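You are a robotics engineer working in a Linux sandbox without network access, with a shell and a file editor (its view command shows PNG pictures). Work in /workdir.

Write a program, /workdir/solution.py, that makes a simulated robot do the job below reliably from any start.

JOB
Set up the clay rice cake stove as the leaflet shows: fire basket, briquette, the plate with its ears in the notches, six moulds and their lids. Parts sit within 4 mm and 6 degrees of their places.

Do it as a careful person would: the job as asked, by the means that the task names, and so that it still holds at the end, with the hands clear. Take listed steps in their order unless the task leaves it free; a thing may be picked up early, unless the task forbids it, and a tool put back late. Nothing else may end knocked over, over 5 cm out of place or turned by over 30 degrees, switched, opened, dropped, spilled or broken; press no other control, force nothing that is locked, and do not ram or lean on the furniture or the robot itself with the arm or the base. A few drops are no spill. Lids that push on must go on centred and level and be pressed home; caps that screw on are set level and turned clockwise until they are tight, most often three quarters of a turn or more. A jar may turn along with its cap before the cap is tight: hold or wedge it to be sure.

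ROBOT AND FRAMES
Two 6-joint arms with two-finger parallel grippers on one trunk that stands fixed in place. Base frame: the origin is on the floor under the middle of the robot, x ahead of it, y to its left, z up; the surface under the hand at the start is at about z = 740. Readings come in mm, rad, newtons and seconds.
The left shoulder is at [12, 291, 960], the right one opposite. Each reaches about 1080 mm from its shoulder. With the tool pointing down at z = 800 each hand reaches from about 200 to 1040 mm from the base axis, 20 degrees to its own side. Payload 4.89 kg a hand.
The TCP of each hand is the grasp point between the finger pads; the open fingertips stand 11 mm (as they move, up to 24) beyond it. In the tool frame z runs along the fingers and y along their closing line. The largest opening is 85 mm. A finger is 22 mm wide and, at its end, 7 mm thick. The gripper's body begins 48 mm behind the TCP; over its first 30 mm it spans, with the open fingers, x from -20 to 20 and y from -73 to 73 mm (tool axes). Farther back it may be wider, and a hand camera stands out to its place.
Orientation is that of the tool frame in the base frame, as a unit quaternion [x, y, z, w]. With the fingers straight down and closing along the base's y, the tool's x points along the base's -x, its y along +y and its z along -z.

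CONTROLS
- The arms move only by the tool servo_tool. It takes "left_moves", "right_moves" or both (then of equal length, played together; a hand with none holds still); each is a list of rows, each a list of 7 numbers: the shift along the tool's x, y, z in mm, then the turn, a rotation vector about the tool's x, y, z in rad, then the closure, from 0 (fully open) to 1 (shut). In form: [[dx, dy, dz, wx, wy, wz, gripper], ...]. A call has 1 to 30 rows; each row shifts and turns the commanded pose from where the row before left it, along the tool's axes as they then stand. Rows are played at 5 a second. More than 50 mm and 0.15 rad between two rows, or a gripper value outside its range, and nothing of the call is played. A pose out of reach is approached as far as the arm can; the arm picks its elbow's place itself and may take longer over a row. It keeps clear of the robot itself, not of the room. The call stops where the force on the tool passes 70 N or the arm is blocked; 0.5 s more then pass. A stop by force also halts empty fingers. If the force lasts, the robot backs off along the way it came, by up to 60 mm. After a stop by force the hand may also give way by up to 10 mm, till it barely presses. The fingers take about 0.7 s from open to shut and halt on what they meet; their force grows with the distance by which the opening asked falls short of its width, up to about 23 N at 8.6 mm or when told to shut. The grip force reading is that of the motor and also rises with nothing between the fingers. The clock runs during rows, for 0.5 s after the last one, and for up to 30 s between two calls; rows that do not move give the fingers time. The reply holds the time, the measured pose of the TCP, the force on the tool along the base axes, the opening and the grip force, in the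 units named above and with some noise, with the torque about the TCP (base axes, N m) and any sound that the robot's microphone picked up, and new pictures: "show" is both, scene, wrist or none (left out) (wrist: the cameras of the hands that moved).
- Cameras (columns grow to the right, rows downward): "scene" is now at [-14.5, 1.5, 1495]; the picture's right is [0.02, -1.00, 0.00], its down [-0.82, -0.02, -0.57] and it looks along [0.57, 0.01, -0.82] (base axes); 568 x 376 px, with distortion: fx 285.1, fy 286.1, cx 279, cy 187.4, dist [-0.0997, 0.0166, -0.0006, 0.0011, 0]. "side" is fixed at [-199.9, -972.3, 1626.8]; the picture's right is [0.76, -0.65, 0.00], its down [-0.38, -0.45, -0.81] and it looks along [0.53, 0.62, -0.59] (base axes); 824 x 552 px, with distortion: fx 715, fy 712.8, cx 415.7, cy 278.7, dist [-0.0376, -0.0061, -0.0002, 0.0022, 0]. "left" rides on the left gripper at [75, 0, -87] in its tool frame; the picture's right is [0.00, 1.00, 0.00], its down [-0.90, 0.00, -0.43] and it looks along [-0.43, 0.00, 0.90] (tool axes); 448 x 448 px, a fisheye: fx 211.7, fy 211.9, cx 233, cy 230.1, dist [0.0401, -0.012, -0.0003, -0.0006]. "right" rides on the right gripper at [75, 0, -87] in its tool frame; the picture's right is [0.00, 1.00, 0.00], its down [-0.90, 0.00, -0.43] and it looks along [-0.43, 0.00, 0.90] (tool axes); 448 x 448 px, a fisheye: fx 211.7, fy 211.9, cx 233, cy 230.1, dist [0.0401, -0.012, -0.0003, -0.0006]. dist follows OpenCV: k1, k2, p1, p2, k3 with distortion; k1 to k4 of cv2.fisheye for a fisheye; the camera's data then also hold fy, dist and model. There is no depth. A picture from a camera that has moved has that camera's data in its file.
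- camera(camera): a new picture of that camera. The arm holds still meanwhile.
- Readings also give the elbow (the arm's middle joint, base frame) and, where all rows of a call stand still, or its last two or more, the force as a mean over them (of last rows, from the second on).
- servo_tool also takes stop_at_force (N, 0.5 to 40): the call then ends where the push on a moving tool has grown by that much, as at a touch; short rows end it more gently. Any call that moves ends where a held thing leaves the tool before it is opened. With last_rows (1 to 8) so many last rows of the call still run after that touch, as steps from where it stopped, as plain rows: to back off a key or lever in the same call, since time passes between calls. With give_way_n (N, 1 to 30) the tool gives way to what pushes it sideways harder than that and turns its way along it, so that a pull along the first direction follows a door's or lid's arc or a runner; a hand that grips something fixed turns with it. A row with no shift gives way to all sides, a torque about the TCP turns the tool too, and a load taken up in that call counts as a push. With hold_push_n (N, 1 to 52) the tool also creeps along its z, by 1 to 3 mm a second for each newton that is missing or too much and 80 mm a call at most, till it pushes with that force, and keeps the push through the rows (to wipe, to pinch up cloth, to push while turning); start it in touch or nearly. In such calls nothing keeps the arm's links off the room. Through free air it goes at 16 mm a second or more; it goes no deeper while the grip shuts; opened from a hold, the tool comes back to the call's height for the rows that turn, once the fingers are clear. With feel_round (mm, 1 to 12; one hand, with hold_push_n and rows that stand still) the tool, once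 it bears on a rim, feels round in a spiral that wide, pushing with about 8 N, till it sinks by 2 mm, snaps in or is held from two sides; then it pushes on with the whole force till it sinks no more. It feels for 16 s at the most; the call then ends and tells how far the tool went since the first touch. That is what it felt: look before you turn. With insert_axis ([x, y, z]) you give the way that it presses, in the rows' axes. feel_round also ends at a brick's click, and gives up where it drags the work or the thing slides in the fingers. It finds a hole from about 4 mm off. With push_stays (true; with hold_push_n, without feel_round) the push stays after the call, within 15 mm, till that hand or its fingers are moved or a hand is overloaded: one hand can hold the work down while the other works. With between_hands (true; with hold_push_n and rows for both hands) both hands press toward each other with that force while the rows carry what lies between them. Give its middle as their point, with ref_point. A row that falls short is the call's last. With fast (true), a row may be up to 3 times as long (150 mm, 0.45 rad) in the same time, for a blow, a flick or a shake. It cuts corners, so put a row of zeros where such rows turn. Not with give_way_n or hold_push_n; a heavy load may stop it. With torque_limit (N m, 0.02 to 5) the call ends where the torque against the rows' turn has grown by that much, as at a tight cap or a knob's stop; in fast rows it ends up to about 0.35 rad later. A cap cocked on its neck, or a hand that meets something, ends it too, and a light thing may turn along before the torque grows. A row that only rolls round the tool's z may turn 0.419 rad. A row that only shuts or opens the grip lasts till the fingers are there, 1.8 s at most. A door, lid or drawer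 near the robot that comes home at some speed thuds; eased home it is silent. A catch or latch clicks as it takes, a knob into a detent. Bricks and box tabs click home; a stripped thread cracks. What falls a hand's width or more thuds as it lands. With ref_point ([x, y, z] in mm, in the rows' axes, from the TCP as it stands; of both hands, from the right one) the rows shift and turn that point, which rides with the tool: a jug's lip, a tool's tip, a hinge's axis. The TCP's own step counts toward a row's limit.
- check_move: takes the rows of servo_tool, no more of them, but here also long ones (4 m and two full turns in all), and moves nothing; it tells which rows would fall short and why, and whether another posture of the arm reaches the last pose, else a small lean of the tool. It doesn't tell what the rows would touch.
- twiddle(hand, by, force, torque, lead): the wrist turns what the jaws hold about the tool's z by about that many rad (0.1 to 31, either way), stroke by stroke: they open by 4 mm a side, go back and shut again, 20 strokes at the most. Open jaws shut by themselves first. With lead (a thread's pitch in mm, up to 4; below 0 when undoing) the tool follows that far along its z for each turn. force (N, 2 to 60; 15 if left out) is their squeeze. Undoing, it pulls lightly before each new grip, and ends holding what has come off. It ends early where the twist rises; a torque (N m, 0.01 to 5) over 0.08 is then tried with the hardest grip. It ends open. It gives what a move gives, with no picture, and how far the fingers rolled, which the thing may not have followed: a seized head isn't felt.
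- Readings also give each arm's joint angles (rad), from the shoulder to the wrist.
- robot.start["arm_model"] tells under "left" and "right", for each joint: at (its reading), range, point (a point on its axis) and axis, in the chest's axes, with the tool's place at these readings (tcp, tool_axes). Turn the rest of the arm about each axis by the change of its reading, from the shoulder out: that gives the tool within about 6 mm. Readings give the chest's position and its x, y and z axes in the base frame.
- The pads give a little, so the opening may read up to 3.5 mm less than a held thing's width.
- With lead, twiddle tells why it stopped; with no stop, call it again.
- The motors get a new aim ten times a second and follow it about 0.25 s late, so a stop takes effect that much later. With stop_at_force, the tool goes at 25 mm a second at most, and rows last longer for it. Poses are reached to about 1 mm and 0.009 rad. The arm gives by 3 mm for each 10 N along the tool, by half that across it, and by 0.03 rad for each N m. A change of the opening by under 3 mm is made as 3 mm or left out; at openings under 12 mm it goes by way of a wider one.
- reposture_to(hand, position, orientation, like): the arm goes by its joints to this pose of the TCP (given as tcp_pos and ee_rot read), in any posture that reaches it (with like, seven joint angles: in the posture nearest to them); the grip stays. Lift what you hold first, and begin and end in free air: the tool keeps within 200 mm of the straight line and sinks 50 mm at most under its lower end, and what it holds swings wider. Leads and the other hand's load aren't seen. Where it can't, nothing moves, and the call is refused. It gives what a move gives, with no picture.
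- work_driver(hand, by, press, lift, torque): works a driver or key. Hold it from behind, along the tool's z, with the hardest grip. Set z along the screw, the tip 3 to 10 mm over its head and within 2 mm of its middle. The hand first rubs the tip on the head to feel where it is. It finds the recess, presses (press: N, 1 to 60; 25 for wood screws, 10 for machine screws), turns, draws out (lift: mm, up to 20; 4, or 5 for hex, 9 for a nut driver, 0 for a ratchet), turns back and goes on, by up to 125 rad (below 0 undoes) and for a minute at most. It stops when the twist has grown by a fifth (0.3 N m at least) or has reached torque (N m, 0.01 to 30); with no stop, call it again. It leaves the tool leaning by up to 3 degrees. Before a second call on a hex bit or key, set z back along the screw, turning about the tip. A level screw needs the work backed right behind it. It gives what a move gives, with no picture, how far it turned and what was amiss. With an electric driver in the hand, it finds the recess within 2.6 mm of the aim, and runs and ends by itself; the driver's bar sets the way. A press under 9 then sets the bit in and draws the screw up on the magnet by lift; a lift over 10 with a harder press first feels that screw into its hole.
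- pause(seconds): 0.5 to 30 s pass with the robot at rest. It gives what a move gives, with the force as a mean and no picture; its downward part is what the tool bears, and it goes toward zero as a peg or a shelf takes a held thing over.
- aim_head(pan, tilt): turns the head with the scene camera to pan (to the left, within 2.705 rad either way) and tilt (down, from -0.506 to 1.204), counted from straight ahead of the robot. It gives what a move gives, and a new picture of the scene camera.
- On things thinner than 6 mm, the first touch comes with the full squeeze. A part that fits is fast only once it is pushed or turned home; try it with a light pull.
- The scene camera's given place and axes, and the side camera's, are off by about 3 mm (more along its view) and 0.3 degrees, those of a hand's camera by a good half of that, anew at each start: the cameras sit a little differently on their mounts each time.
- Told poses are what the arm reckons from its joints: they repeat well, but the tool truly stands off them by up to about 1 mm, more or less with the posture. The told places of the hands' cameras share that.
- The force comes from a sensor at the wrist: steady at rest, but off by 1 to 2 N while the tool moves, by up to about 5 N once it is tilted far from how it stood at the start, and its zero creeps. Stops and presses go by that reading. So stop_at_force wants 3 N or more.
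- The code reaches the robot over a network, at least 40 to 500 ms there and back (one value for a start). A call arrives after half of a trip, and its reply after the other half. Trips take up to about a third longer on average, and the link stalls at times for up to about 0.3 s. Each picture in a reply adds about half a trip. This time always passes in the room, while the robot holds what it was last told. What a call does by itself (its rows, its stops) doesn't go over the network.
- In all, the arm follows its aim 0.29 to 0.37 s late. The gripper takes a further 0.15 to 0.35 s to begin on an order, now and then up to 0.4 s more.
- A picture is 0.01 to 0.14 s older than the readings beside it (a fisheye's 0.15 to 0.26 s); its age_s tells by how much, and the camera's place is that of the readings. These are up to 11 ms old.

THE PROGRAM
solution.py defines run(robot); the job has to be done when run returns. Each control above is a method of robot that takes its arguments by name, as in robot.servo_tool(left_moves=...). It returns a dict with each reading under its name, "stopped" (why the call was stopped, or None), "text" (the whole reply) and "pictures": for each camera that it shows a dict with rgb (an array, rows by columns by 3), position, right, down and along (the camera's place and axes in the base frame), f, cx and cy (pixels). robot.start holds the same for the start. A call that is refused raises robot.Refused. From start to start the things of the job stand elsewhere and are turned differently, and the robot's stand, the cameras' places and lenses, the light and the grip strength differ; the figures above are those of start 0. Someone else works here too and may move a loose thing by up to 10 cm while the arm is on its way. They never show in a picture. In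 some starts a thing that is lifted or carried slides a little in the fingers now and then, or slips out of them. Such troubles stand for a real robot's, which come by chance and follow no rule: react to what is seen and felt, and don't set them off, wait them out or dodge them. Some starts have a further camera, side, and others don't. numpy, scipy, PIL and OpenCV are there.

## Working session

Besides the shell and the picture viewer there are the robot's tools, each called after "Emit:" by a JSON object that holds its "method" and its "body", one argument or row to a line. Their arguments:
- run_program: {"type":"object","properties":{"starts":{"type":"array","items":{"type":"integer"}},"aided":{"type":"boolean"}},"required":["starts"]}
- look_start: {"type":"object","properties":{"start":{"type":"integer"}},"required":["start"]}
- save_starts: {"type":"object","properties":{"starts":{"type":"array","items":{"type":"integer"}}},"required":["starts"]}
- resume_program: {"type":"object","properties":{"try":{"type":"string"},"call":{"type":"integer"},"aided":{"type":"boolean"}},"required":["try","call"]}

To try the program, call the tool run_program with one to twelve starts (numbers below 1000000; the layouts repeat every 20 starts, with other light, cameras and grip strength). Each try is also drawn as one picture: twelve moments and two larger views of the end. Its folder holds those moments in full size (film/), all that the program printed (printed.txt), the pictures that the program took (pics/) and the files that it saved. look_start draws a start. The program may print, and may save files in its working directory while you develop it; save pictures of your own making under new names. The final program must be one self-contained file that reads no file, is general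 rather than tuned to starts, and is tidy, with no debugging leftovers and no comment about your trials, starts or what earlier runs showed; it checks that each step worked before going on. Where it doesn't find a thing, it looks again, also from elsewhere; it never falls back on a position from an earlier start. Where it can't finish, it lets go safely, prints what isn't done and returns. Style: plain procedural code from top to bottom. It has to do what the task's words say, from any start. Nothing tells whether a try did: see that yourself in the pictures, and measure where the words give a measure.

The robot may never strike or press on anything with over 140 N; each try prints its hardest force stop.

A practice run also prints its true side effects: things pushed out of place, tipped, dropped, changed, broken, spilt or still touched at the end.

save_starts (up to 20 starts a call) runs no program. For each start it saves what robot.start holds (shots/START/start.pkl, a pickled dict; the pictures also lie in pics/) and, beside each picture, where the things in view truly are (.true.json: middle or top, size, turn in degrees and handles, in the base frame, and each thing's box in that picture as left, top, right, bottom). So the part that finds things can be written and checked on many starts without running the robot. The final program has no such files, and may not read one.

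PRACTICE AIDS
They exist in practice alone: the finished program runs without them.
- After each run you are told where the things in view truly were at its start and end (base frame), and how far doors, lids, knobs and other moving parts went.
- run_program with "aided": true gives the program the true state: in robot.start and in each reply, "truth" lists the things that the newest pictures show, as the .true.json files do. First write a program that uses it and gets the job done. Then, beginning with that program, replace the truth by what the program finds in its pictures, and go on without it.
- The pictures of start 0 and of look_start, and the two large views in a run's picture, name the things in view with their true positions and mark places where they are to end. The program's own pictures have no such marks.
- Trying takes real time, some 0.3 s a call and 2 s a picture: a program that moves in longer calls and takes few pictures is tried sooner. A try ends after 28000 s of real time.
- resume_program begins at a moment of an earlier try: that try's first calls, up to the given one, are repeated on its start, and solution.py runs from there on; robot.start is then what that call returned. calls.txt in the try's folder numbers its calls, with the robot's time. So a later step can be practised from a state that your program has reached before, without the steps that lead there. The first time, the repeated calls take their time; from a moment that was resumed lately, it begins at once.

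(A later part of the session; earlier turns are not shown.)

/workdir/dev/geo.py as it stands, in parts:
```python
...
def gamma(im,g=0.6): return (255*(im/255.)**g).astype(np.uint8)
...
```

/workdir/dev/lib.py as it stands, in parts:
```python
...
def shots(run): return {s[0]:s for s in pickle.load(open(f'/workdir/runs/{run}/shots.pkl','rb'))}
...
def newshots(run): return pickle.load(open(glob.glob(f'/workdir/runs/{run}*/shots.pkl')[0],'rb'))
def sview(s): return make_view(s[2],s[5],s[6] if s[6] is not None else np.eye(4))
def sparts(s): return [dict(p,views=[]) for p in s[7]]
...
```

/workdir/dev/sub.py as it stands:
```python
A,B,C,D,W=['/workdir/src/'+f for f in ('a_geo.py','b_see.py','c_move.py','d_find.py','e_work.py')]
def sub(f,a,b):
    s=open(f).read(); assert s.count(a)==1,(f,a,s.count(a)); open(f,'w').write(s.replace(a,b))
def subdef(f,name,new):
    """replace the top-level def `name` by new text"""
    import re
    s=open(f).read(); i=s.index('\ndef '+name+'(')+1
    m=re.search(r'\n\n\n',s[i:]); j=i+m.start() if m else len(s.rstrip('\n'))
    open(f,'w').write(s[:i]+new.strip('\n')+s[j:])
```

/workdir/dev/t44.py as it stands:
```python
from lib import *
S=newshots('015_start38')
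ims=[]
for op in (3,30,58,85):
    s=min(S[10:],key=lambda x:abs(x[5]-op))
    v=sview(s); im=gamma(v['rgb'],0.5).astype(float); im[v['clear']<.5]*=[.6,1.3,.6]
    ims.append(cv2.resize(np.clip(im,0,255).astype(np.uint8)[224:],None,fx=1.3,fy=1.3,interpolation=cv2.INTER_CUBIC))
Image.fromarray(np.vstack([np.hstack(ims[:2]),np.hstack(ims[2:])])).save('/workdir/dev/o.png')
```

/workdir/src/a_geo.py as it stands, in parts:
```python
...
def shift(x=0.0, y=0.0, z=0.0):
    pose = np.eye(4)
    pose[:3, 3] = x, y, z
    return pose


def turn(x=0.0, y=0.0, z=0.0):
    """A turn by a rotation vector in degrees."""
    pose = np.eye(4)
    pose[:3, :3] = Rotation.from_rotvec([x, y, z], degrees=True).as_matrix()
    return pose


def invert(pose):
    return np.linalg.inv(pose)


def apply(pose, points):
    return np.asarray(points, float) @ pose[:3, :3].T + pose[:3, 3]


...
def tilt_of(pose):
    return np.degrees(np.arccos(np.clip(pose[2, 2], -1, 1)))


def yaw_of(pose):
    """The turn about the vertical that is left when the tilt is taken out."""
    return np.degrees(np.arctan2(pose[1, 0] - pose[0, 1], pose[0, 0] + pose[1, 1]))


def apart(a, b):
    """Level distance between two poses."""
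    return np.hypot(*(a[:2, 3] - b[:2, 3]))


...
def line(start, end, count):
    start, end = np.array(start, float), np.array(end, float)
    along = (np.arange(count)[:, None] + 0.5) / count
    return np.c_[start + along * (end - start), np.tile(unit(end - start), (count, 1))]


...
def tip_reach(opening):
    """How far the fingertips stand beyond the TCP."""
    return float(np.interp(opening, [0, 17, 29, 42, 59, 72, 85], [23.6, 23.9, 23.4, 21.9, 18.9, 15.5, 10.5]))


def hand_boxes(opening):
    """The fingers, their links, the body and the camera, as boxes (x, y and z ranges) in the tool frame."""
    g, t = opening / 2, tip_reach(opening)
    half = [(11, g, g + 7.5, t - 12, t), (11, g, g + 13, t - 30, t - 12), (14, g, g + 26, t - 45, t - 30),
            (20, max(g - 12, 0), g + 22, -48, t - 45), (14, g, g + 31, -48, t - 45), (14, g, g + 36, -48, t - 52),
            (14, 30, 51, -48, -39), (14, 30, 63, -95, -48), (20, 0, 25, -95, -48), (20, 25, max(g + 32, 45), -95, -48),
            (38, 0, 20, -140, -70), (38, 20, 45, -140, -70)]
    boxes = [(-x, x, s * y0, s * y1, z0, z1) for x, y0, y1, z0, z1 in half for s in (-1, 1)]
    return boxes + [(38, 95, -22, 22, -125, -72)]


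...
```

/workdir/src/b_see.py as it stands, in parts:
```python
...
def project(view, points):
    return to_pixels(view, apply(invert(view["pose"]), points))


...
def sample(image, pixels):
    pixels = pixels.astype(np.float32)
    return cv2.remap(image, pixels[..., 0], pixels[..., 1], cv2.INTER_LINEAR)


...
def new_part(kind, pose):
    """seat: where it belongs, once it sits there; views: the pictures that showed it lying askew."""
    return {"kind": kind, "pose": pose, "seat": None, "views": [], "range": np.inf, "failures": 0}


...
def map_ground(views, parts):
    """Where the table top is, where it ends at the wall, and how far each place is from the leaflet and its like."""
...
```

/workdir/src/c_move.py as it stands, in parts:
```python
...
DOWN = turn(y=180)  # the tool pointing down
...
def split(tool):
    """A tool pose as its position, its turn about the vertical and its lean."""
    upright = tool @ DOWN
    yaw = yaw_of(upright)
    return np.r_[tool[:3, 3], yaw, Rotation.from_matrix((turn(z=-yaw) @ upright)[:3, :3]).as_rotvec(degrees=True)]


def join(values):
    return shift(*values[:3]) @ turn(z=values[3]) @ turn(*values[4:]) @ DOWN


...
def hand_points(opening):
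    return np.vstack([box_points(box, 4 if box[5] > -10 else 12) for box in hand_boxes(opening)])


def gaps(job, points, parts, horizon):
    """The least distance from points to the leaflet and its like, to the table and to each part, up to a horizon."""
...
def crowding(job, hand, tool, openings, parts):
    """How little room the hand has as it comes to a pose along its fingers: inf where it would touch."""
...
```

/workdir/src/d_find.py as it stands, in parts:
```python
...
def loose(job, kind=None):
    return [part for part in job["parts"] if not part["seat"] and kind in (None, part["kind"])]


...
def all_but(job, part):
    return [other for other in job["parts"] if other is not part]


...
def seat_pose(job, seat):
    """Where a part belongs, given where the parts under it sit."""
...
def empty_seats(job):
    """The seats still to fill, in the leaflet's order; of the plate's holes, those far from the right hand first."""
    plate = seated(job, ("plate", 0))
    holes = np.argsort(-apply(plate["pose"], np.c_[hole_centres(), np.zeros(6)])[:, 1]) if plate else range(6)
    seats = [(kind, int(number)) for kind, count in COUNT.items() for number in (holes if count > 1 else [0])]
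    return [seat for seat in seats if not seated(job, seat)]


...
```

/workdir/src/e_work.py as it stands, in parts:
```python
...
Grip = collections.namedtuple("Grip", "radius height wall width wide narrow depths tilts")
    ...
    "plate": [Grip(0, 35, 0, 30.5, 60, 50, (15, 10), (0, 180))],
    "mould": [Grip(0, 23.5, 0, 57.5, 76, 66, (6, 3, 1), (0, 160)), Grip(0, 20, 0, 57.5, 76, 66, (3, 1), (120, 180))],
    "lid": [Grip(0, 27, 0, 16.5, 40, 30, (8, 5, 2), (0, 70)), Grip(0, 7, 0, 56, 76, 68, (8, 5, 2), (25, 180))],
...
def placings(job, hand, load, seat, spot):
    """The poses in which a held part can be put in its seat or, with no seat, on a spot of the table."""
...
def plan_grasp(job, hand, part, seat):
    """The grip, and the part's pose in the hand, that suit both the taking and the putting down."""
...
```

```bash
cd /workdir && awk '$1>=303 && $1<=332' runs/016_start53/log.txt | cut -c1-210; echo; awk '$1>=262 && $1<=293' runs/016_start58/log.txt | cut -c1-210; echo;  awk '$1>=357 && $1<=385' runs/010_start17/log.txt | cut -c1-210
```

```text
 310.0    move right True 16 [ 401.5 -426.6  821.7    0.     0.    -0.     0. ] top 927 miss [ 1.   0.2 -1.3 -0.   0.1  0.2  0. ] F [0.3, 0.6, 0.6] op 76.2 
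 313.1    move right True 2 [ 400.4 -427.7  777.9    0.     0.    -0.     0. ] top 818 miss [ 0.4  0.2 -0.8 -0.   0.1  0.2  0. ] F [0.4, 0.2, 0.6] op 76.2 
 315.7    forget mould [ 401.3 -427.6  740. ]
 317.4    move right True 1 [ 400.4 -427.7  802.9    0.     0.    -0.     0. ] top 803 miss [ 1.  -0.1 -1.1 -0.   0.1  0.2  0. ] F [0.1, 0.0, -0.3] op 57.5 
 317.4   load (array([-0.1,  0. , 37.2]), array([0.3, 0.2]), 'err [ 1.3 -0.7  0.6] tilt 0/0', 'sup 0.89')
 317.4 take True [ 401.3 -427.6  740. ] cpu 0.5
 323.8    move right True 22 [494.1 -21.9 912.2 -30.    0.2   0.3  -0. ] top 912 miss [-0.5  0.1 -0.5  0.5  0.3  0.1  0. ] F [0.0, 0.4, -0.4] op 57.5 
 323.8   load (array([ 0.3,  0.5, 37. ]), array([-0. ,  0.3]), 'err [ 1.6  1.1 -0.3] tilt 0/0', 'sup 0.97')
 323.8   stove True sup 0.84 err [1.8 1.5 0.3] tilt 0/0 yaw -0.1
 326.2    move right True 2 [495.2 -22.  889.3 -30.1   0.3  -0.    0. ] top 911 miss [-0.8  0.2 -0.3  0.1  0.3  0.3 -0. ] F [0.4, 0.4, 0.1] op 57.5 
 328.6    move right False 10 [495.5 -22.1 865.  -30.1   0.3  -0.    0. ] top 888 miss [-0.3  0.4  9.   0.1  0.3  0.3 -0. ] F [0.5, 0.5, 0.9] op 57.5 stopped in row 8 (right hand): the force on the tool changed
 328.6   gap 1.2
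 331.7    move right True 1 [495.2 -22.2 919.  -30.    0.5   0.3  -0. ] top 919 miss [-0.6  0.5 -0.2  0.   0.   0.   0. ] F [0.5, 0.1, -0.1] op 66.3 
 331.7   seat ('mould', 0) (array([1.3, 1.1]), 'err [ 1.4 -0.6 -0.2] tilt 0/0') [0.88, 0.88] target err [ 0.8 -1.1 -0.2] tilt 0/0
 331.7 NOTE refused ('mould', 0)

 264.7    move right True 1 [571.3  78.2 919.2 -89.8   0.2   0.1   0. ] top 919 miss [-0.5 -0.3  0.   0.   0.   0.   0. ] F [0.8, -0.6, -1.0] op 66.1 
 264.7   seat ('mould', 5) (array([0.1, 0.8]), 'err [-0.8 -0.5 -0. ] tilt 0/0') [0.86, 0.86] target err [-0.8 -0.9 -0. ] tilt 0/0
 264.7 PLAN ('mould', 0) right [ 631.3 -361.7  740. ] tilt 0 (array([ 631.3, -361.7,  776.7,    0. ,    0. ,   -0. ,    0. ]), 76, np.True_) cpu 2.5
 272.1    move right True 16 [ 631.3 -361.7  821.7    0.     0.    -0.     0. ] top 925 miss [ 0.3 -1.1  2.3  0.  -0.3 -0.3  0. ] F [0.8, -0.4, 0.0] op 76.0 
 275.0    move right True 2 [ 631.  -361.9  774.3    0.     0.    -0.     0. ] top 814 miss [ 0.5 -0.8  1.8 -0.1 -0.3 -0.3  0. ] F [0.7, 0.0, 0.4] op 76.0 
 277.3    forget mould [ 631.3 -362.9  740. ]
 278.8    move right True 1 [ 631.  -361.9  799.3    0.     0.    -0.     0. ] top 799 miss [ 0.1 -0.8  2.4 -0.1 -0.3 -0.3  0. ] F [0.2, -0.2, -1.3] op 55.3 
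 278.8   load (array([ 0.1, -0.3, 37.1]), array([-0.3, -0.3]), 'err [ 0.2 -0.2 -0.4] tilt 0/0', 'sup 0.94')
 278.8 take True [ 631.3 -362.9  740. ] cpu 0.5
 285.1    move right True 22 [643.5  77.7 912.2 -29.9  -0.3  -0.3   0. ] top 912 miss [-0.7  0.   0.  -0.  -0.3 -0.2 -0. ] F [0.3, -0.6, -0.3] op 55.3 
 285.1   load (array([-0.1, -0.4, 36.5]), array([-0.7, -0.3]), 'err [-0.1 -0.2 -0.3] tilt 0/1', 'sup 0.97')
 285.1   stove True sup 0.85 err [0.6 0.1 0.5] tilt 0/0 yaw 0.1
 287.1    move right True 2 [644.4  78.4 888.4 -29.9  -0.3  -0.7   0. ] top 910 miss [-0.2 -0.7 -0.3  0.  -0.  -0.2 -0. ] F [0.4, -0.8, 0.0] op 55.3 
 289.3    move right False 10 [643.9  79.1 864.7 -29.9  -0.3  -0.7   0. ] top 888 miss [-0.2 -0.8  9.9  0.  -0.  -0.2 -0. ] F [0.7, -0.3, 1.1] op 55.3 stopped in row 7 (right hand): the force on the tool change
 289.3   gap 2.2
 292.3    move right True 1 [643.2  78.9 919.6 -29.9  -0.3  -0.9  -0. ] top 920 miss [0.2 0.1 0.  0.  0.  0.  0. ] F [0.5, -0.4, -0.1] op 66.4 
 292.3   seat ('mould', 0) (array([0.3, 0.1]), 'err [ 0.  -0.4 -0. ] tilt 0/0') [0.91, 0.9] target err [-0.2 -0.4 -0. ] tilt 0/0
 292.3 NOTE refused ('mould', 0)

 362.1    move right True 14 [ 456.  -436.4  821.7    0.     0.    -0.     0. ] top 933 miss [ 2.  -0.8 -0.7  0.2  0.2 -0.1  0. ] F [0.6, 0.2, 0.0] op 76.4 
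 365.5    move right True 2 [ 452.7 -434.6  777.3    0.     0.    -0.     0. ] top 817 miss [ 1.8 -0.7 -1.2  0.2  0.2 -0.  -0. ] F [0.5, 0.3, 0.6] op 76.4 
 368.0    forget mould [ 454.7 -435.4  740. ]
 369.7    move right True 1 [ 452.7 -434.6  802.3    0.     0.    -0.     0. ] top 802 miss [ 1.6 -0.1 -1.9  0.2  0.2 -0.  -0. ] F [0.4, 0.4, -1.0] op 58.0 
 369.7   load (array([-0.5,  0.7, 36.2]), array([-0.1,  0. ]), 'err [0.8 1.1 0.2] tilt 0/0', 'sup 0.89')
 369.7 take True [ 454.7 -435.4  740. ] cpu 0.5
 377.0    move right True 26 [521.9 -21.4 911.2 -89.9   0.   -0.1  -0. ] top 911 miss [-0.1 -0.6 -0.4  0.3 -0.   0.1 -0. ] F [0.3, 0.1, -0.2] op 58.0 
 377.0   load (array([ 1.2,  1.4, 35.9]), array([-0.5,  0. ]), 'err [ 1.2  0.1 -0.1] tilt 1/0', 'sup 0.95')
 377.0   stove True sup 0.89 err [1.4 0.2 0.4] tilt 0/0 yaw 0.2
 380.8    move right False 10 [521.1 -22.8 864.2 -89.8   0.1  -0.5   0. ] top 909 miss [ 0.4 -0.5  9.6  0.2  0.3 -0.  -0. ] F [0.4, 0.6, 0.6] op 58.0 stopped in row 9 (right hand): the force on the tool changed
 380.8   gap 2.0
 384.1    move right True 1 [521.2 -22.9 918.8 -89.6   0.4  -0.6  -0. ] top 919 miss [ 0.1 -0.4  0.2  0.   0.1  0.1  0. ] F [0.5, 0.4, -0.9] op 66.0 
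 384.1   seat ('mould', 5) (array([ 0.6, -0.7]), 'err [ 1.1 -0.1 -0.1] tilt 0/0') [0.85, 0.86] target err [ 0.5  0.5 -0.1] tilt 0/0
```

```bash
cd /workdir/dev && cat > t50.py <<'E'
from lib import *
S=newshots('016_start58')
ims=[]
for t in (292.3,285.1):
    s=[x for x in S if abs(x[0]-t)<.2][0]; v=sview(s); g=s[5]/2; tp=tip_reach(s[5])
    for x in (11,):
        Y,Z=np.meshgrid(np.arange(g-8,g+45,.125),np.arange(tp-55,tp+5,.125))
        for sg in (1,-1):
            P=np.stack([np.full_like(Y,x),sg*Y,Z],-1)
            im=sample(gamma(v['rgb'],.55).astype(np.float32),project(v,apply(s[4],P))).astype(np.uint8).copy()
            for k in range(0,45,5): cv2.line(im,((k+8)*8,0),((k+8)*8,480),(0,255,0) if k%10==0 else (0,120,255),1)
            for k in range(0,55,10): cv2.line(im,(0,(55-k)*8),(430,(55-k)*8),(0,255,0),1)
            ims.append(im)
Image.fromarray(np.vstack([np.hstack(ims[:2]),np.hstack(ims[2:])])).save('o.png')
E
python3 t50.py
```

```text
Traceback (most recent call last):
  File "/workdir/dev/t50.py", line 14, in <module>
    Image.fromarray(np.vstack([np.hstack(ims[:2]),np.hstack(ims[2:])])).save('o.png')
                    ~~~~~~~~~^^^^^^^^^^^^^^^^^^^^^^^^^^^^^^^^^^^^^^^^^
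ValueError: all the input array dimensions except for the concatenation axis must match exactly, but along dimension 1, the array at index 0 has size 848 and the array at index 1 has size 850
```

View /workdir/dev/o.png

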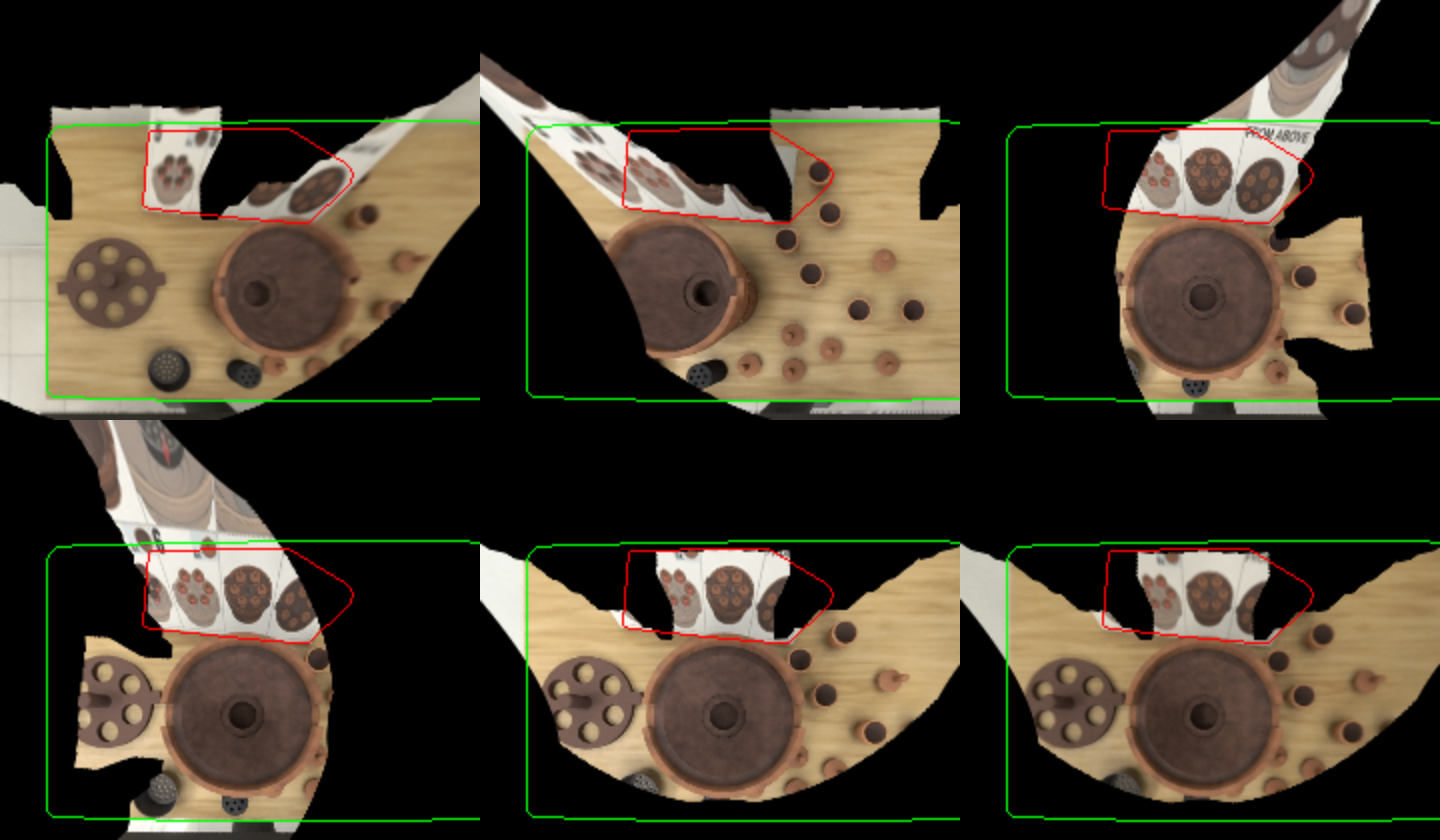

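```bash
cd /workdir/dev && sed -i 's/ims.append(im)/ims.append(im[:476,:420])/' t50.py && python3 t50.py
```

```text
(no output)
```

View /workdir/dev/o.png

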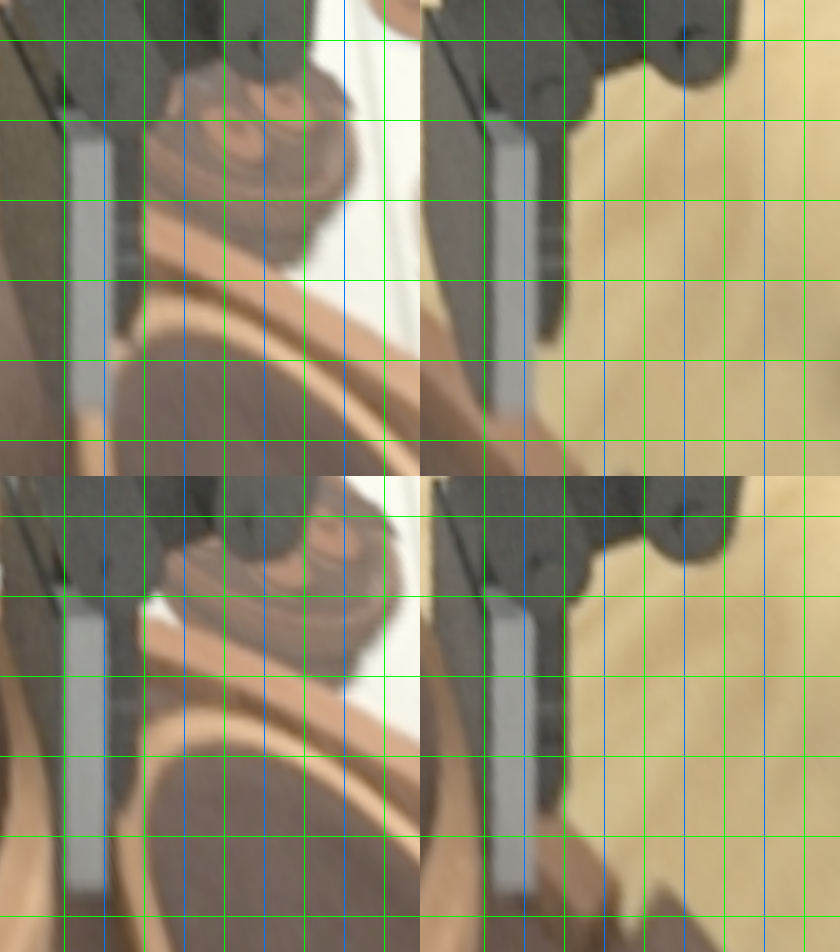

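```bash
cd /workdir/dev && cat > p12.py <<'E'
from sub import *
sub(A,"""    half = [(11, g, g + 7.5, t - 12, t), (11, g, g + 13, t - 30, t - 12), (14, g, g + 26, t - 45, t - 30),
            (20, max(g - 12, 0), g + 22, -48, t - 45), (14, g, g + 31, -48, t - 45), (14, g, g + 36, -48, t - 52),
""","""    half = [(11, g, g + 7.5, t - 30, t), (8, g, g + 13, t - 30, t - 7), (14, g, g + 17, t - 45, t - 30),
            (20, max(g - 12, 0), g + 22, -48, t - 45), (14, g, g + 31, -48, t - 42), (14, g, g + 36, -48, t - 52),
""")
sub(W,'''"mould": [Grip(0, 23.5, 0, 57.5, 76, 66, (6, 3, 1), (0, 160))''','''"mould": [Grip(0, 23.5, 0, 57.5, 76, 65, (6, 3, 1), (0, 160))''')
E
python3 p12.py; python3 t43.py | cut -c1-12,60- | head -3; cat > t51.py <<'E'
from lib import *
np.set_printoptions(precision=0,suppress=True,linewidth=200)
class R:
    def check_move(self,**k): return {'text':'every row is in reach'}
st=pickle.load(open('../shots/0/start.pkl','rb'))
sh={h:np.add(st['chest position'],st['arm_model'][h]['point'][0]) for h in ('left','right')}
done=set()
for d in sorted(glob.glob('../runs/01[0256]_*')):
    n=int(d.split('start')[1])%20
    if n in done or n%2!=int(sys.argv[1]): continue
    done.add(n)
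    S=pickle.load(open(d+'/shots.pkl','rb')); V=[sview(s) for s in S[:10]]; P=sparts(S[10]); g=map_ground(V,P)
    job={'robot':R(),'parts':[p for p in P if p['kind'] in('brazier','mould','lid')],'shoulder':sh,'aim':{h:S[10][4] for h in sh},'opening':{h:76 for h in sh},'reading':{h+'_opening':85 for h in sh},'headroom':35,'ground':g,'tried':[]}
    for k in ('basket','briquette','plate'): job['parts'].append(dict(new_part(k,seat_pose(job,(k,0))),seat=(k,0)))
    out=[]
    while loose(job,'mould'):
        seat=empty_seats(job)[0]; part=min(loose(job,'mould'),key=lambda p:apart(p['pose'],P[0]['pose']))
        load,tool,wide=plan_grasp(job,'right',part,seat); job['parts']=all_but(job,part)
        c,pose=placings(job,'right',load,seat,None)[0]; T=pose@invert(load['pose'])
        room=gaps(job,apply(T,hand_points(load['grip'].narrow)),[p for p in job['parts'] if p['kind']!='plate'],25)[2:].min()
        out.append('%s%d y%.0f p%.0f r%.1f'%('' if wide==76 else 'N',tool[2,3],split(T)[3],tilt_of(T@DOWN),room))
        job['parts'].append(dict(new_part('mould',seat_pose(job,seat)),seat=seat))
    print(n,P[0]['pose'][:2,3],' | '.join(out),flush=True)
E
(python3 t51.py 0 > /tmp/a0 2>&1 & python3 t51.py 1 > /tmp/a1 2>&1; wait); cat /tmp/a0 /tmp/a1; python3 t44.py
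```

```text
012_start21   0. -38.  48.] [(22, array([ -0., -14.])), (31, array([ -0., -15.])), None]
012_start22   0. -38.  48.] [(22, array([ -0., -14.])), (31, array([ -0., -15.])), None]
012_start23   0. -38.  48.] [(22, array([  0., -14.])), (31, array([  0., -15.])), None]
0 [556.  41.] 776 y60 p0 r15.7 | 776 y-30 p0 r7.6 | 776 y-30 p0 r7.6 | 776 y30 p0 r7.6 | 776 y-75 p0 r12.5 | 781 y-30 p0 r2.6
6 [557.  39.] 776 y-60 p0 r15.7 | 776 y30 p0 r7.6 | 776 y30 p0 r7.6 | 776 y-30 p0 r7.6 | 776 y75 p0 r12.5 | 781 y30 p0 r2.6
2 [608.  -9.] 776 y-60 p0 r15.7 | 776 y30 p0 r7.6 | 776 y30 p0 r7.6 | 776 y-30 p0 r7.6 | 776 y75 p0 r12.5 | 781 y30 p0 r2.6
4 [506. -10.] 776 y-60 p0 r15.7 | 776 y30 p0 r7.6 | 776 y30 p0 r7.6 | 776 y-30 p0 r7.6 | 776 y75 p0 r12.5 | 781 y30 p0 r2.6
8 [507.  41.] 776 y-60 p0 r15.7 | 776 y30 p0 r7.6 | 776 y30 p0 r7.6 | 776 y-30 p0 r7.6 | 776 y75 p0 r12.5 | 781 y30 p0 r2.6
18 [607. 139.] 776 y-60 p0 r15.7 | 776 y30 p0 r7.6 | 776 y30 p0 r7.6 | 776 y-30 p0 r7.6 | 776 y75 p0 r12.5 | 781 y30 p0 r2.6
12 [556.  41.] 776 y-60 p0 r15.7 | 776 y30 p0 r7.6 | 776 y30 p0 r7.6 | 776 y-30 p0 r7.6 | 776 y75 p0 r12.5 | 781 y30 p0 r2.6
13 [456.  39.] 776 y60 p0 r15.7 | 776 y-30 p0 r7.6 | 776 y-30 p0 r7.6 | 776 y30 p0 r7.6 | 776 y-75 p0 r12.5 | 781 y-30 p0 r2.6
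17 [557.  40.] 776 y-60 p0 r15.7 | 776 y30 p0 r7.6 | 776 y30 p0 r7.6 | 776 y-30 p0 r7.6 | 776 y75 p0 r12.5 | 781 y30 p0 r2.6
1 [756. -10.] 776 y-60 p0 r15.7 | 776 y30 p0 r7.6 | 776 y30 p0 r7.6 | 776 y-30 p0 r7.6 | 776 y75 p0 r12.5 | 781 y30 p0 r2.6
3 [605. -11.] 776 y60 p0 r15.7 | 776 y-30 p0 r7.6 | 776 y-30 p0 r7.6 | 776 y30 p0 r7.6 | 776 y-75 p0 r12.5 | 781 y-30 p0 r2.6
5 [557.  90.] 776 y-60 p0 r15.7 | 776 y30 p0 r7.6 | 776 y30 p0 r7.6 | 776 y-30 p0 r7.6 | 776 y75 p0 r12.5 | 781 y30 p0 r2.6
7 [507. -59.] 776 y-60 p0 r15.7 | 776 y30 p0 r7.6 | 776 y30 p0 r7.6 | 776 y-30 p0 r7.6 | 776 y75 p0 r12.5 | 781 y30 p0 r2.6
9 [558. 141.] 776 y-60 p0 r15.7 | 776 y30 p0 r7.6 | 776 y30 p0 r7.6 | 776 y-30 p0 r7.6 | 776 y75 p0 r12.5 | 781 y30 p0 r2.6
11 [458.  39.] 776 y60 p0 r15.7 | 776 y-30 p0 r7.6 | 776 y-30 p0 r7.6 | 776 y30 p0 r7.6 | 776 y-75 p0 r12.5
15 [458. -10.] 776 y-60 p0 r15.7 | 776 y30 p0 r7.6 | 776 y30 p0 r7.6 | 776 y-30 p0 r7.6 | 776 y75 p0 r12.5 | 781 y30 p0 r2.6
```

View /workdir/dev/o.png

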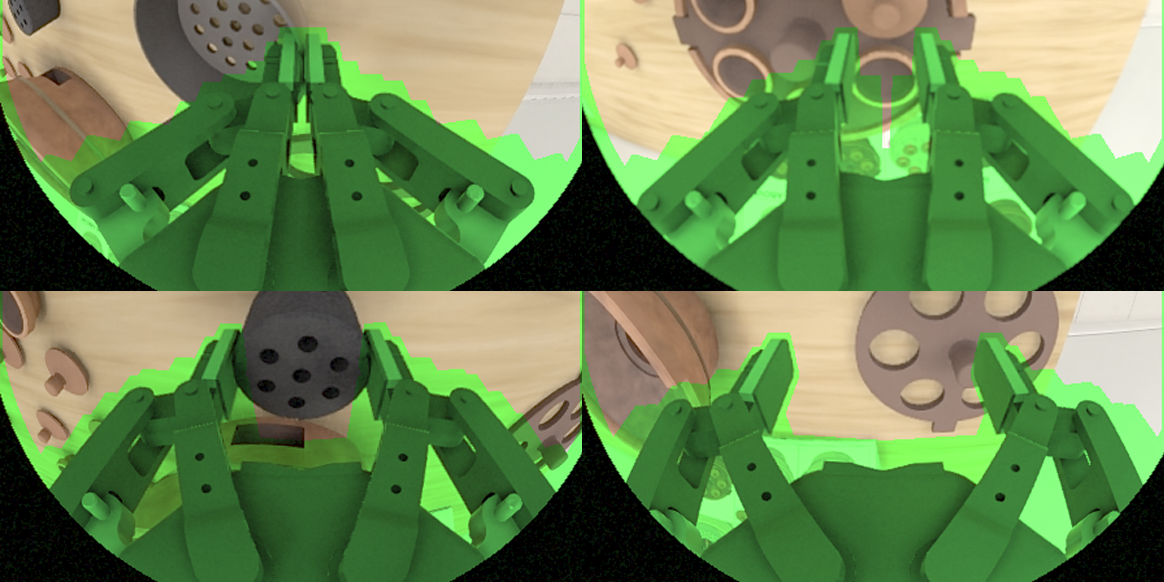

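```bash
cd /workdir/dev && cat > t52.py <<'E'
from lib import *
np.set_printoptions(precision=1,suppress=True,linewidth=200)
st=pickle.load(open('../shots/0/start.pkl','rb'))
sh={h:np.add(st['chest position'],st['arm_model'][h]['point'][0]) for h in ('left','right')}
S=newshots('016_start58'); V=[sview(s) for s in S[:10]]; P=sparts(S[10]); g=map_ground(V,P)
job={'parts':P[:1],'shoulder':sh,'ground':g}
for k in ('basket','briquette','plate'): job['parts'].append(dict(new_part(k,seat_pose(job,(k,0))),seat=(k,0)))
for _ in range(5):
    seat=empty_seats(job)[0]; job['parts'].append(dict(new_part('mould',seat_pose(job,seat)),seat=seat))
seat=empty_seats(job)[0]; T0=seat_pose(job,seat); print(T0[:2,3]-P[0]['pose'][:2,3])
for depth in (6,3,1):
  for yaw in range(-90,90,15):
    T=shift(*T0[:3,3])@shift(z=23.5)@turn(z=yaw+yaw_of(T0)%15-15*(yaw_of(T0)%15>7))@DOWN@shift(z=depth-tip_reach(57.5))
    pts=np.vstack([hand_points(65),hand_points(57.5)])
    print(depth,yaw,'%.1f'%crowding(job,'right',shift(z=3)@T,(65,57.5),job['parts']),gaps(job,apply(shift(z=3)@T,pts),job['parts'],25)[2:],gaps(job,apply(T,pts),job['parts'],25)[2:].min().round(1))
E
python3 t52.py
```

```text
[ 36.  -62.6]
6 -90 inf [ 8.3 25.   3.5 22.8 -0.3] -1.8
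6 -75 inf [14.2  3.5 12.8 -0.4] -2.1
6 -60 51.4 [17.6  3.5  4.1  4.1] 0.5
6 -45 inf [14.2  3.5 -0.4 12.8] -2.1
6 -30 inf [ 8.3 25.   3.5 -0.3 22.8] -1.8
6 -15 inf [ 3.8 25.   3.5 -0.4] -2.1
6 0 58.8 [ 1.3 25.  25.   3.5  4.1] 0.5
6 15 inf [ 0.4 25.  25.   3.5 12.8] 0.1
6 30 43.6 [ 1.3 25.  25.   3.5 22.8 22.8] 0.5
6 45 inf [ 0.4 25.  25.   3.5 12.8] 0.1
6 60 58.8 [ 1.3 25.  25.   3.5  4.1] 0.5
6 75 inf [ 3.8 25.   3.5 -0.4] -2.1
3 -90 34.0 [ 8.9  6.5 22.8  2.2] -0.3
3 -75 36.1 [14.6  6.5 12.8  1.8] -0.4
3 -60 35.1 [20.   6.5  5.   5. ] 3.5
3 -45 36.1 [14.6  6.5  1.8 12.8] -0.4
3 -30 34.0 [ 8.9  6.5  2.2 22.8] -0.3
3 -15 44.7 [ 5.  25.   6.5  1.8] -0.4
3 0 39.0 [ 3.5 25.  25.   6.5  5. ] 1.3
3 15 32.2 [ 3.3 25.  25.   5.6 12.8] 0.4
3 30 26.9 [ 3.5 25.  25.   6.5 22.8 22.8] 1.3
3 45 32.2 [ 3.3 25.  25.   5.6 12.8] 0.4
3 60 39.0 [ 3.5 25.  25.   6.5  5. ] 1.3
3 75 44.7 [ 5.  25.   6.5  1.8] -0.4
1 -90 24.2 [ 9.8  8.5 22.8  3.6] 1.6
1 -75 29.9 [15.2  8.5 12.9  2.1] 1.3
1 -60 29.2 [21.7  8.5  5.1  5.1] 4.5
1 -45 29.9 [15.2  8.5  2.1 12.9] 1.3
1 -30 24.2 [ 9.8  8.5  3.6 22.8] 1.6
1 -15 33.9 [ 6.5 25.   8.5  2.1] 1.3
1 0 27.7 [ 5.4 25.   8.5  5.1] 2.6
1 15 25.4 [ 5.3 25.  25.   5.7 12.9] 2.3
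1 30 16.0 [ 5.4 25.   8.1 22.8 22.8] 2.6
1 45 25.4 [ 5.3 25.  25.   5.7 12.9] 2.3
1 60 27.7 [ 5.4 25.   8.5  5.1] 2.6
1 75 33.9 [ 6.5 25.   8.5  2.1] 1.3
```

```bash
cd /workdir && md5sum solution.py runs/017_start111/solution.py && ls src dev && grep -n "def crowding" -A28 src/*.py && grep -n "def plan_grasp" -A60 src/*.py
```

```text
e1e54e7c8b7a785e6098e50fab510042  solution.py
e1e54e7c8b7a785e6098e50fab510042  runs/017_start111/solution.py
dev:
a.png
aided1.py
b.png
build.sh
c.png
cal.py
cal2.py
d.png
ends.py
geo.py
hooks.py
insp.pkl
lib.py
logsum.py
mkinsp.py
mos.py
mounts.pkl
o.png
p1.py
p10.py
p11.py
p12.py
p2.py
p3.py
p4.py
p5.py
p6.py
p7.py
p8.py
p9.py
scenes0.png
scenes12.png
scenes18.png
scenes6.png
slips.py
sub.py
t1.py
t10.py
t11.py
t12.py
t13.py
t14.py
t15.py
t16.py
t17.py
t2.py
t20.py
t21.py
t22.py
t23.py
t24.py
t25.py
t26.py
t3.py
t30.py
t31.py
t32.py
t33.py
t34.py
t35.py
t36.py
t37.py
t38.py
t39.py
t4.py
t40.py
t41.py
t42.py
t43.py
t44.py
t45.py
t46.py
t47.py
t48.py
t49.py
t5.py
t50.py
t51.py
t52.py
t6.py
t7.py
t8.py
t9.py
x_drop.py
x_probe.py
x_seat.py

src:
a_geo.py
b_see.py
c_move.py
d_find.py
e_work.py
src/c_move.py:125:def crowding(job, hand, tool, openings, parts):
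src/c_move.py-126-    """How little room the hand has as it comes to a pose along its fingers: inf where it would touch."""
src/c_move.py-127-    links, strain = wrist_of(job, hand, tool)
src/c_move.py-128-    if np.isinf(strain):
src/c_move.py-129-        return np.inf
src/c_move.py-130-    points = [hand_points(opening) for opening in openings] + [hand_points(max(openings))[::2] - [0, 0, 25]]
src/c_move.py-131-    room = gaps(job, apply(tool, np.vstack(points)), parts, 25)
src/c_move.py-132-    room[0] = min(room[0], gaps(job, links, [], 75)[0] - 50)
src/c_move.py-133-    if room[1:].min() < 0.5 or gaps(job, links, parts, 55)[1:].min() < 51:
src/c_move.py-134-        return np.inf
src/c_move.py-135-    return np.sum(3 * np.maximum(8 - room, 0) + 0.2 * (25 - room))
src/c_move.py-136-
src/c_move.py-137-
src/c_move.py-138-def lift_needed(job, hand, tool, points, margin):
src/c_move.py-139-    """How far a pose has to be raised for the hand and what it carries to pass freely."""
src/c_move.py-140-    links = wrist_of(job, hand, tool)[0]
src/c_move.py-141-    points = apply(tool, points)
src/c_move.py-142-    lowest = max(TABLE + job["headroom"] + margin - points[:, 2].min(), 0)
src/c_move.py-143-    for lift in np.arange(lowest, lowest + 400, 6):
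src/c_move.py-144-        if gaps(job, points + [0, 0, lift], job["parts"], margin).min() >= margin:
src/c_move.py-145-            if not len(links) or gaps(job, links + [0, 0, lift], job["parts"], 60).min() >= 60:
src/c_move.py-146-                break
src/c_move.py-147-    return lift
src/c_move.py-148-
src/c_move.py-149-
src/c_move.py-150-def route(job, hand, goal, load):
src/c_move.py-151-    """Poses on a way to the goal that is clear of everything and, with a load, no higher than need be."""
src/c_move.py-152-    start, end = split(job["aim"][hand]), split(goal)
src/c_move.py-153-    points = hand_points(round(max(opening_of(job, hand), job["opening"][hand])))[::3]
src/e_work.py:70:def plan_grasp(job, hand, part, seat):
src/e_work.py-71-    """The grip, and the part's pose in the hand, that suit both the taking and the putting down."""
src/e_work.py-72-    kind, tilt = part["kind"], tilt_of(part["pose"])
src/e_work.py-73-    rest = dict(job, parts=all_but(job, part))
src/e_work.py-74-    spot = free_spot(rest, hand, kind, part["pose"][:3, 3])
src/e_work.py-75-    heading = np.degrees(np.arctan2(part["pose"][1, 2], part["pose"][0, 2])) * (tilt > 1)
src/e_work.py-76-    pose = part["pose"] if kind == "plate" else realign(turn(z=heading) @ turn(y=tilt), part["pose"])
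src/e_work.py-77-    options = []
src/e_work.py-78-    for grip in GRIPS[kind]:
src/e_work.py-79-        if not grip.tilts[0] <= tilt <= grip.tilts[1]:
src/e_work.py-80-            continue
src/e_work.py-81-        for pitch in range(-170, 181, 10) if tilt > UPRIGHT else (0, -15, 15, -30, 30, -42, 42):
src/e_work.py-82-            for depth in grip.depths:
src/e_work.py-83-                tool = (shift(0, grip.radius, grip.height) @ turn(x=-grip.wall) @ turn(y=pitch) @ DOWN
src/e_work.py-84-                        @ shift(z=depth - tip_reach(grip.width)))
src/e_work.py-85-                if distance_to(kind, apply(tool, hand_points(grip.width + 6)))[0].min() < 0.5:
src/e_work.py-86-                    continue
src/e_work.py-87-                for yaw in range(0, 360, 15):
src/e_work.py-88-                    if tilt > UPRIGHT and abs((pose @ turn(z=yaw) @ tool)[2, 1]) > 0.4:
src/e_work.py-89-                        continue
src/e_work.py-90-                    strain = wrist_of(job, hand, pose @ turn(z=yaw) @ tool)[1] + 4 * (grip.depths[0] - depth)
src/e_work.py-91-                    for wide in (grip.wide, grip.narrow):
src/e_work.py-92-                        in_hand = invert(turn(z=yaw * (kind == "plate")) @ tool)
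src/e_work.py-93-                        load = {"kind": kind, "grip": grip, "pose": in_hand}
src/e_work.py-94-                        options.append((strain + 25 * (wide < grip.wide), (load, pose @ turn(z=yaw) @ tool, wide)))
src/e_work.py-95-    place_costs = {}
src/e_work.py-96-
src/e_work.py-97-    def further_cost(option):
src/e_work.py-98-        load, tool, wide = option
src/e_work.py-99-        cost = crowding(job, hand, tool, (wide, load["grip"].width), rest["parts"])
src/e_work.py-100-        cost += 30 * sum(np.allclose(split(tool), split(before), 0, 20) for before in job["tried"])
src/e_work.py-101-        key = load["pose"].tobytes()
src/e_work.py-102-        if cost < np.inf and key not in place_costs:
src/e_work.py-103-            direct = placings(rest, hand, load, seat, spot) if tilt <= UPRIGHT else []
src/e_work.py-104-            via_table = [] if direct else placings(rest, hand, load, None, spot)
src/e_work.py-105-            place_costs[key] = direct[0][0] if direct else 100 + via_table[0][0] if via_table else np.inf
src/e_work.py-106-        return cost + place_costs.get(key, 0)
src/e_work.py-107-
src/e_work.py-108-    for _, (load, tool, wide) in ranked(options, further_cost)[:20]:
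src/e_work.py-109-        if in_reach(job, hand, [tool @ shift(z=-HOVER), tool]):
src/e_work.py-110-            return dict(load, direct=tilt <= UPRIGHT), tool, wide
src/e_work.py-111-    return None
src/e_work.py-112-
src/e_work.py-113-
src/e_work.py-114-# ---------------------------------------------------------------- taking and placing
src/e_work.py-115-
src/e_work.py-116-def take(job, hand, part, load, tool, wide):
src/e_work.py-117-    """Look at a part from close by, grip it and lift it; tells whether the hand holds it."""
src/e_work.py-118-    kind, planned = part["kind"], part["pose"]
src/e_work.py-119-    job["tried"].append(tool)
src/e_work.py-120-    job["opening"][hand] = wide
src/e_work.py-121-    if not travel(job, hand, tool @ shift(z=-HOVER)):
src/e_work.py-122-        return False
src/e_work.py-123-    view = look(job, hand)
src/e_work.py-124-    if part["views"]:
src/e_work.py-125-        part["pose"], quality = rate_pose(kind, planned, part["views"] + [view] * 2, all_but(job, part), (5, 3, 2, 2))
src/e_work.py-126-        there = quality > 0.25 and colour_match(view, kind, part["pose"], all_but(job, part))[0] > 0.6
src/e_work.py-127-    else:
src/e_work.py-128-        part["range"] = np.inf
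src/e_work.py-129-        there = any(part is other for other in update_parts(job, view, [part]))
src/e_work.py-130-    if not there:
```

```bash
cd /workdir && cat dev/t52.py; echo ------; cat dev/t51.py; echo -----; cat dev/t43.py; echo -----; cat dev/build.sh; echo ----; cat dev/sub.py
```

```text
from lib import *
np.set_printoptions(precision=1,suppress=True,linewidth=200)
st=pickle.load(open('../shots/0/start.pkl','rb'))
sh={h:np.add(st['chest position'],st['arm_model'][h]['point'][0]) for h in ('left','right')}
S=newshots('016_start58'); V=[sview(s) for s in S[:10]]; P=sparts(S[10]); g=map_ground(V,P)
job={'parts':P[:1],'shoulder':sh,'ground':g}
for k in ('basket','briquette','plate'): job['parts'].append(dict(new_part(k,seat_pose(job,(k,0))),seat=(k,0)))
for _ in range(5):
    seat=empty_seats(job)[0]; job['parts'].append(dict(new_part('mould',seat_pose(job,seat)),seat=seat))
seat=empty_seats(job)[0]; T0=seat_pose(job,seat); print(T0[:2,3]-P[0]['pose'][:2,3])
for depth in (6,3,1):
  for yaw in range(-90,90,15):
    T=shift(*T0[:3,3])@shift(z=23.5)@turn(z=yaw+yaw_of(T0)%15-15*(yaw_of(T0)%15>7))@DOWN@shift(z=depth-tip_reach(57.5))
    pts=np.vstack([hand_points(65),hand_points(57.5)])
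    print(depth,yaw,'%.1f'%crowding(job,'right',shift(z=3)@T,(65,57.5),job['parts']),gaps(job,apply(shift(z=3)@T,pts),job['parts'],25)[2:],gaps(job,apply(T,pts),job['parts'],25)[2:].min().round(1))
------
from lib import *
np.set_printoptions(precision=0,suppress=True,linewidth=200)
class R:
    def check_move(self,**k): return {'text':'every row is in reach'}
st=pickle.load(open('../shots/0/start.pkl','rb'))
sh={h:np.add(st['chest position'],st['arm_model'][h]['point'][0]) for h in ('left','right')}
done=set()
for d in sorted(glob.glob('../runs/01[0256]_*')):
    n=int(d.split('start')[1])%20
    if n in done or n%2!=int(sys.argv[1]): continue
    done.add(n)
    S=pickle.load(open(d+'/shots.pkl','rb')); V=[sview(s) for s in S[:10]]; P=sparts(S[10]); g=map_ground(V,P)
    job={'robot':R(),'parts':[p for p in P if p['kind'] in('brazier','mould','lid')],'shoulder':sh,'aim':{h:S[10][4] for h in sh},'opening':{h:76 for h in sh},'reading':{h+'_opening':85 for h in sh},'headroom':35,'ground':g,'tried':[]}
    for k in ('basket','briquette','plate'): job['parts'].append(dict(new_part(k,seat_pose(job,(k,0))),seat=(k,0)))
    out=[]
    while loose(job,'mould'):
        seat=empty_seats(job)[0]; part=min(loose(job,'mould'),key=lambda p:apart(p['pose'],P[0]['pose']))
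        load,tool,wide=plan_grasp(job,'right',part,seat); job['parts']=all_but(job,part)
        c,pose=placings(job,'right',load,seat,None)[0]; T=pose@invert(load['pose'])
        room=gaps(job,apply(T,hand_points(load['grip'].narrow)),[p for p in job['parts'] if p['kind']!='plate'],25)[2:].min()
        out.append('%s%d y%.0f p%.0f r%.1f'%('' if wide==76 else 'N',tool[2,3],split(T)[3],tilt_of(T@DOWN),room))
        job['parts'].append(dict(new_part('mould',seat_pose(job,seat)),seat=seat))
    print(n,P[0]['pose'][:2,3],' | '.join(out),flush=True)
-----
from lib import *
np.set_printoptions(precision=0,suppress=True,linewidth=200)
class R:
    def check_move(self,**k): return {'text':'every row is in reach'}
st=pickle.load(open('../shots/0/start.pkl','rb'))
sh={h:np.add(st['chest position'],st['arm_model'][h]['point'][0]) for h in ('left','right')}
for d in sorted(glob.glob('../runs/01[245]_*')):
    S=pickle.load(open(d+'/shots.pkl','rb')); V=[sview(s) for s in S[:10]]; g=map_ground(V,sparts(S[10]))
    s=S[10]; parts=sparts(s)
    job={'robot':R(),'parts':parts,'shoulder':sh,'aim':{h:s[4] for h in sh},'opening':{h:76 for h in sh},'reading':{h+'_opening':85 for h in sh},'headroom':35,'ground':g,'tried':[]}
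    part=loose(job,'basket')[0]
    load,tool,wide=plan_grasp(job,'left',part,('basket',0))
    job['parts']=all_but(job,part); out=[]
    for sag,dz in((3,51),(4.2,49.5),(5,48)):
        pads=shift(z=tip_reach(3)-8); L=dict(load); L['pose']=shift(z=dz)@pads@turn(x=-sag)@invert(pads)@load['pose']
        L['pose'][:3,3]=0,-37.7,dz
        r=placings(job,'left',L,('basket',0),None)
        out.append((round(r[0][0]),split(r[0][1]@invert(L['pose']))[3:5]) if r else None)
    print(d[-11:],'yaw %.0f'%yaw_of(parts[0]['pose']),parts[0]['pose'][:2,3],split(tool)[2:],L['pose'][:3,3],out)
-----
#!/bin/bash
# build.sh [dev [extra.py]]
cd /workdir
python3 - "$@" <<'PY'
import sys,glob
s='\n\n\n'.join(open(f).read().strip('\n') for f in sorted(glob.glob('src/[a-z]_*.py')))+'\n'
if len(sys.argv)>1:
    s+=open('dev/hooks.py').read().replace('#EXTRA',open(sys.argv[2]).read() if len(sys.argv)>2 else '')
open('solution.py','w').write(s); compile(s,'solution.py','exec'); print(s.count('\n'),'lines')
PY
----
A,B,C,D,W=['/workdir/src/'+f for f in ('a_geo.py','b_see.py','c_move.py','d_find.py','e_work.py')]
def sub(f,a,b):
    s=open(f).read(); assert s.count(a)==1,(f,a,s.count(a)); open(f,'w').write(s.replace(a,b))
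def subdef(f,name,new):
    """replace the top-level def `name` by new text"""
    import re
    s=open(f).read(); i=s.index('\ndef '+name+'(')+1
    m=re.search(r'\n\n\n',s[i:]); j=i+m.start() if m else len(s.rstrip('\n'))
    open(f,'w').write(s[:i]+new.strip('\n')+s[j:])
```

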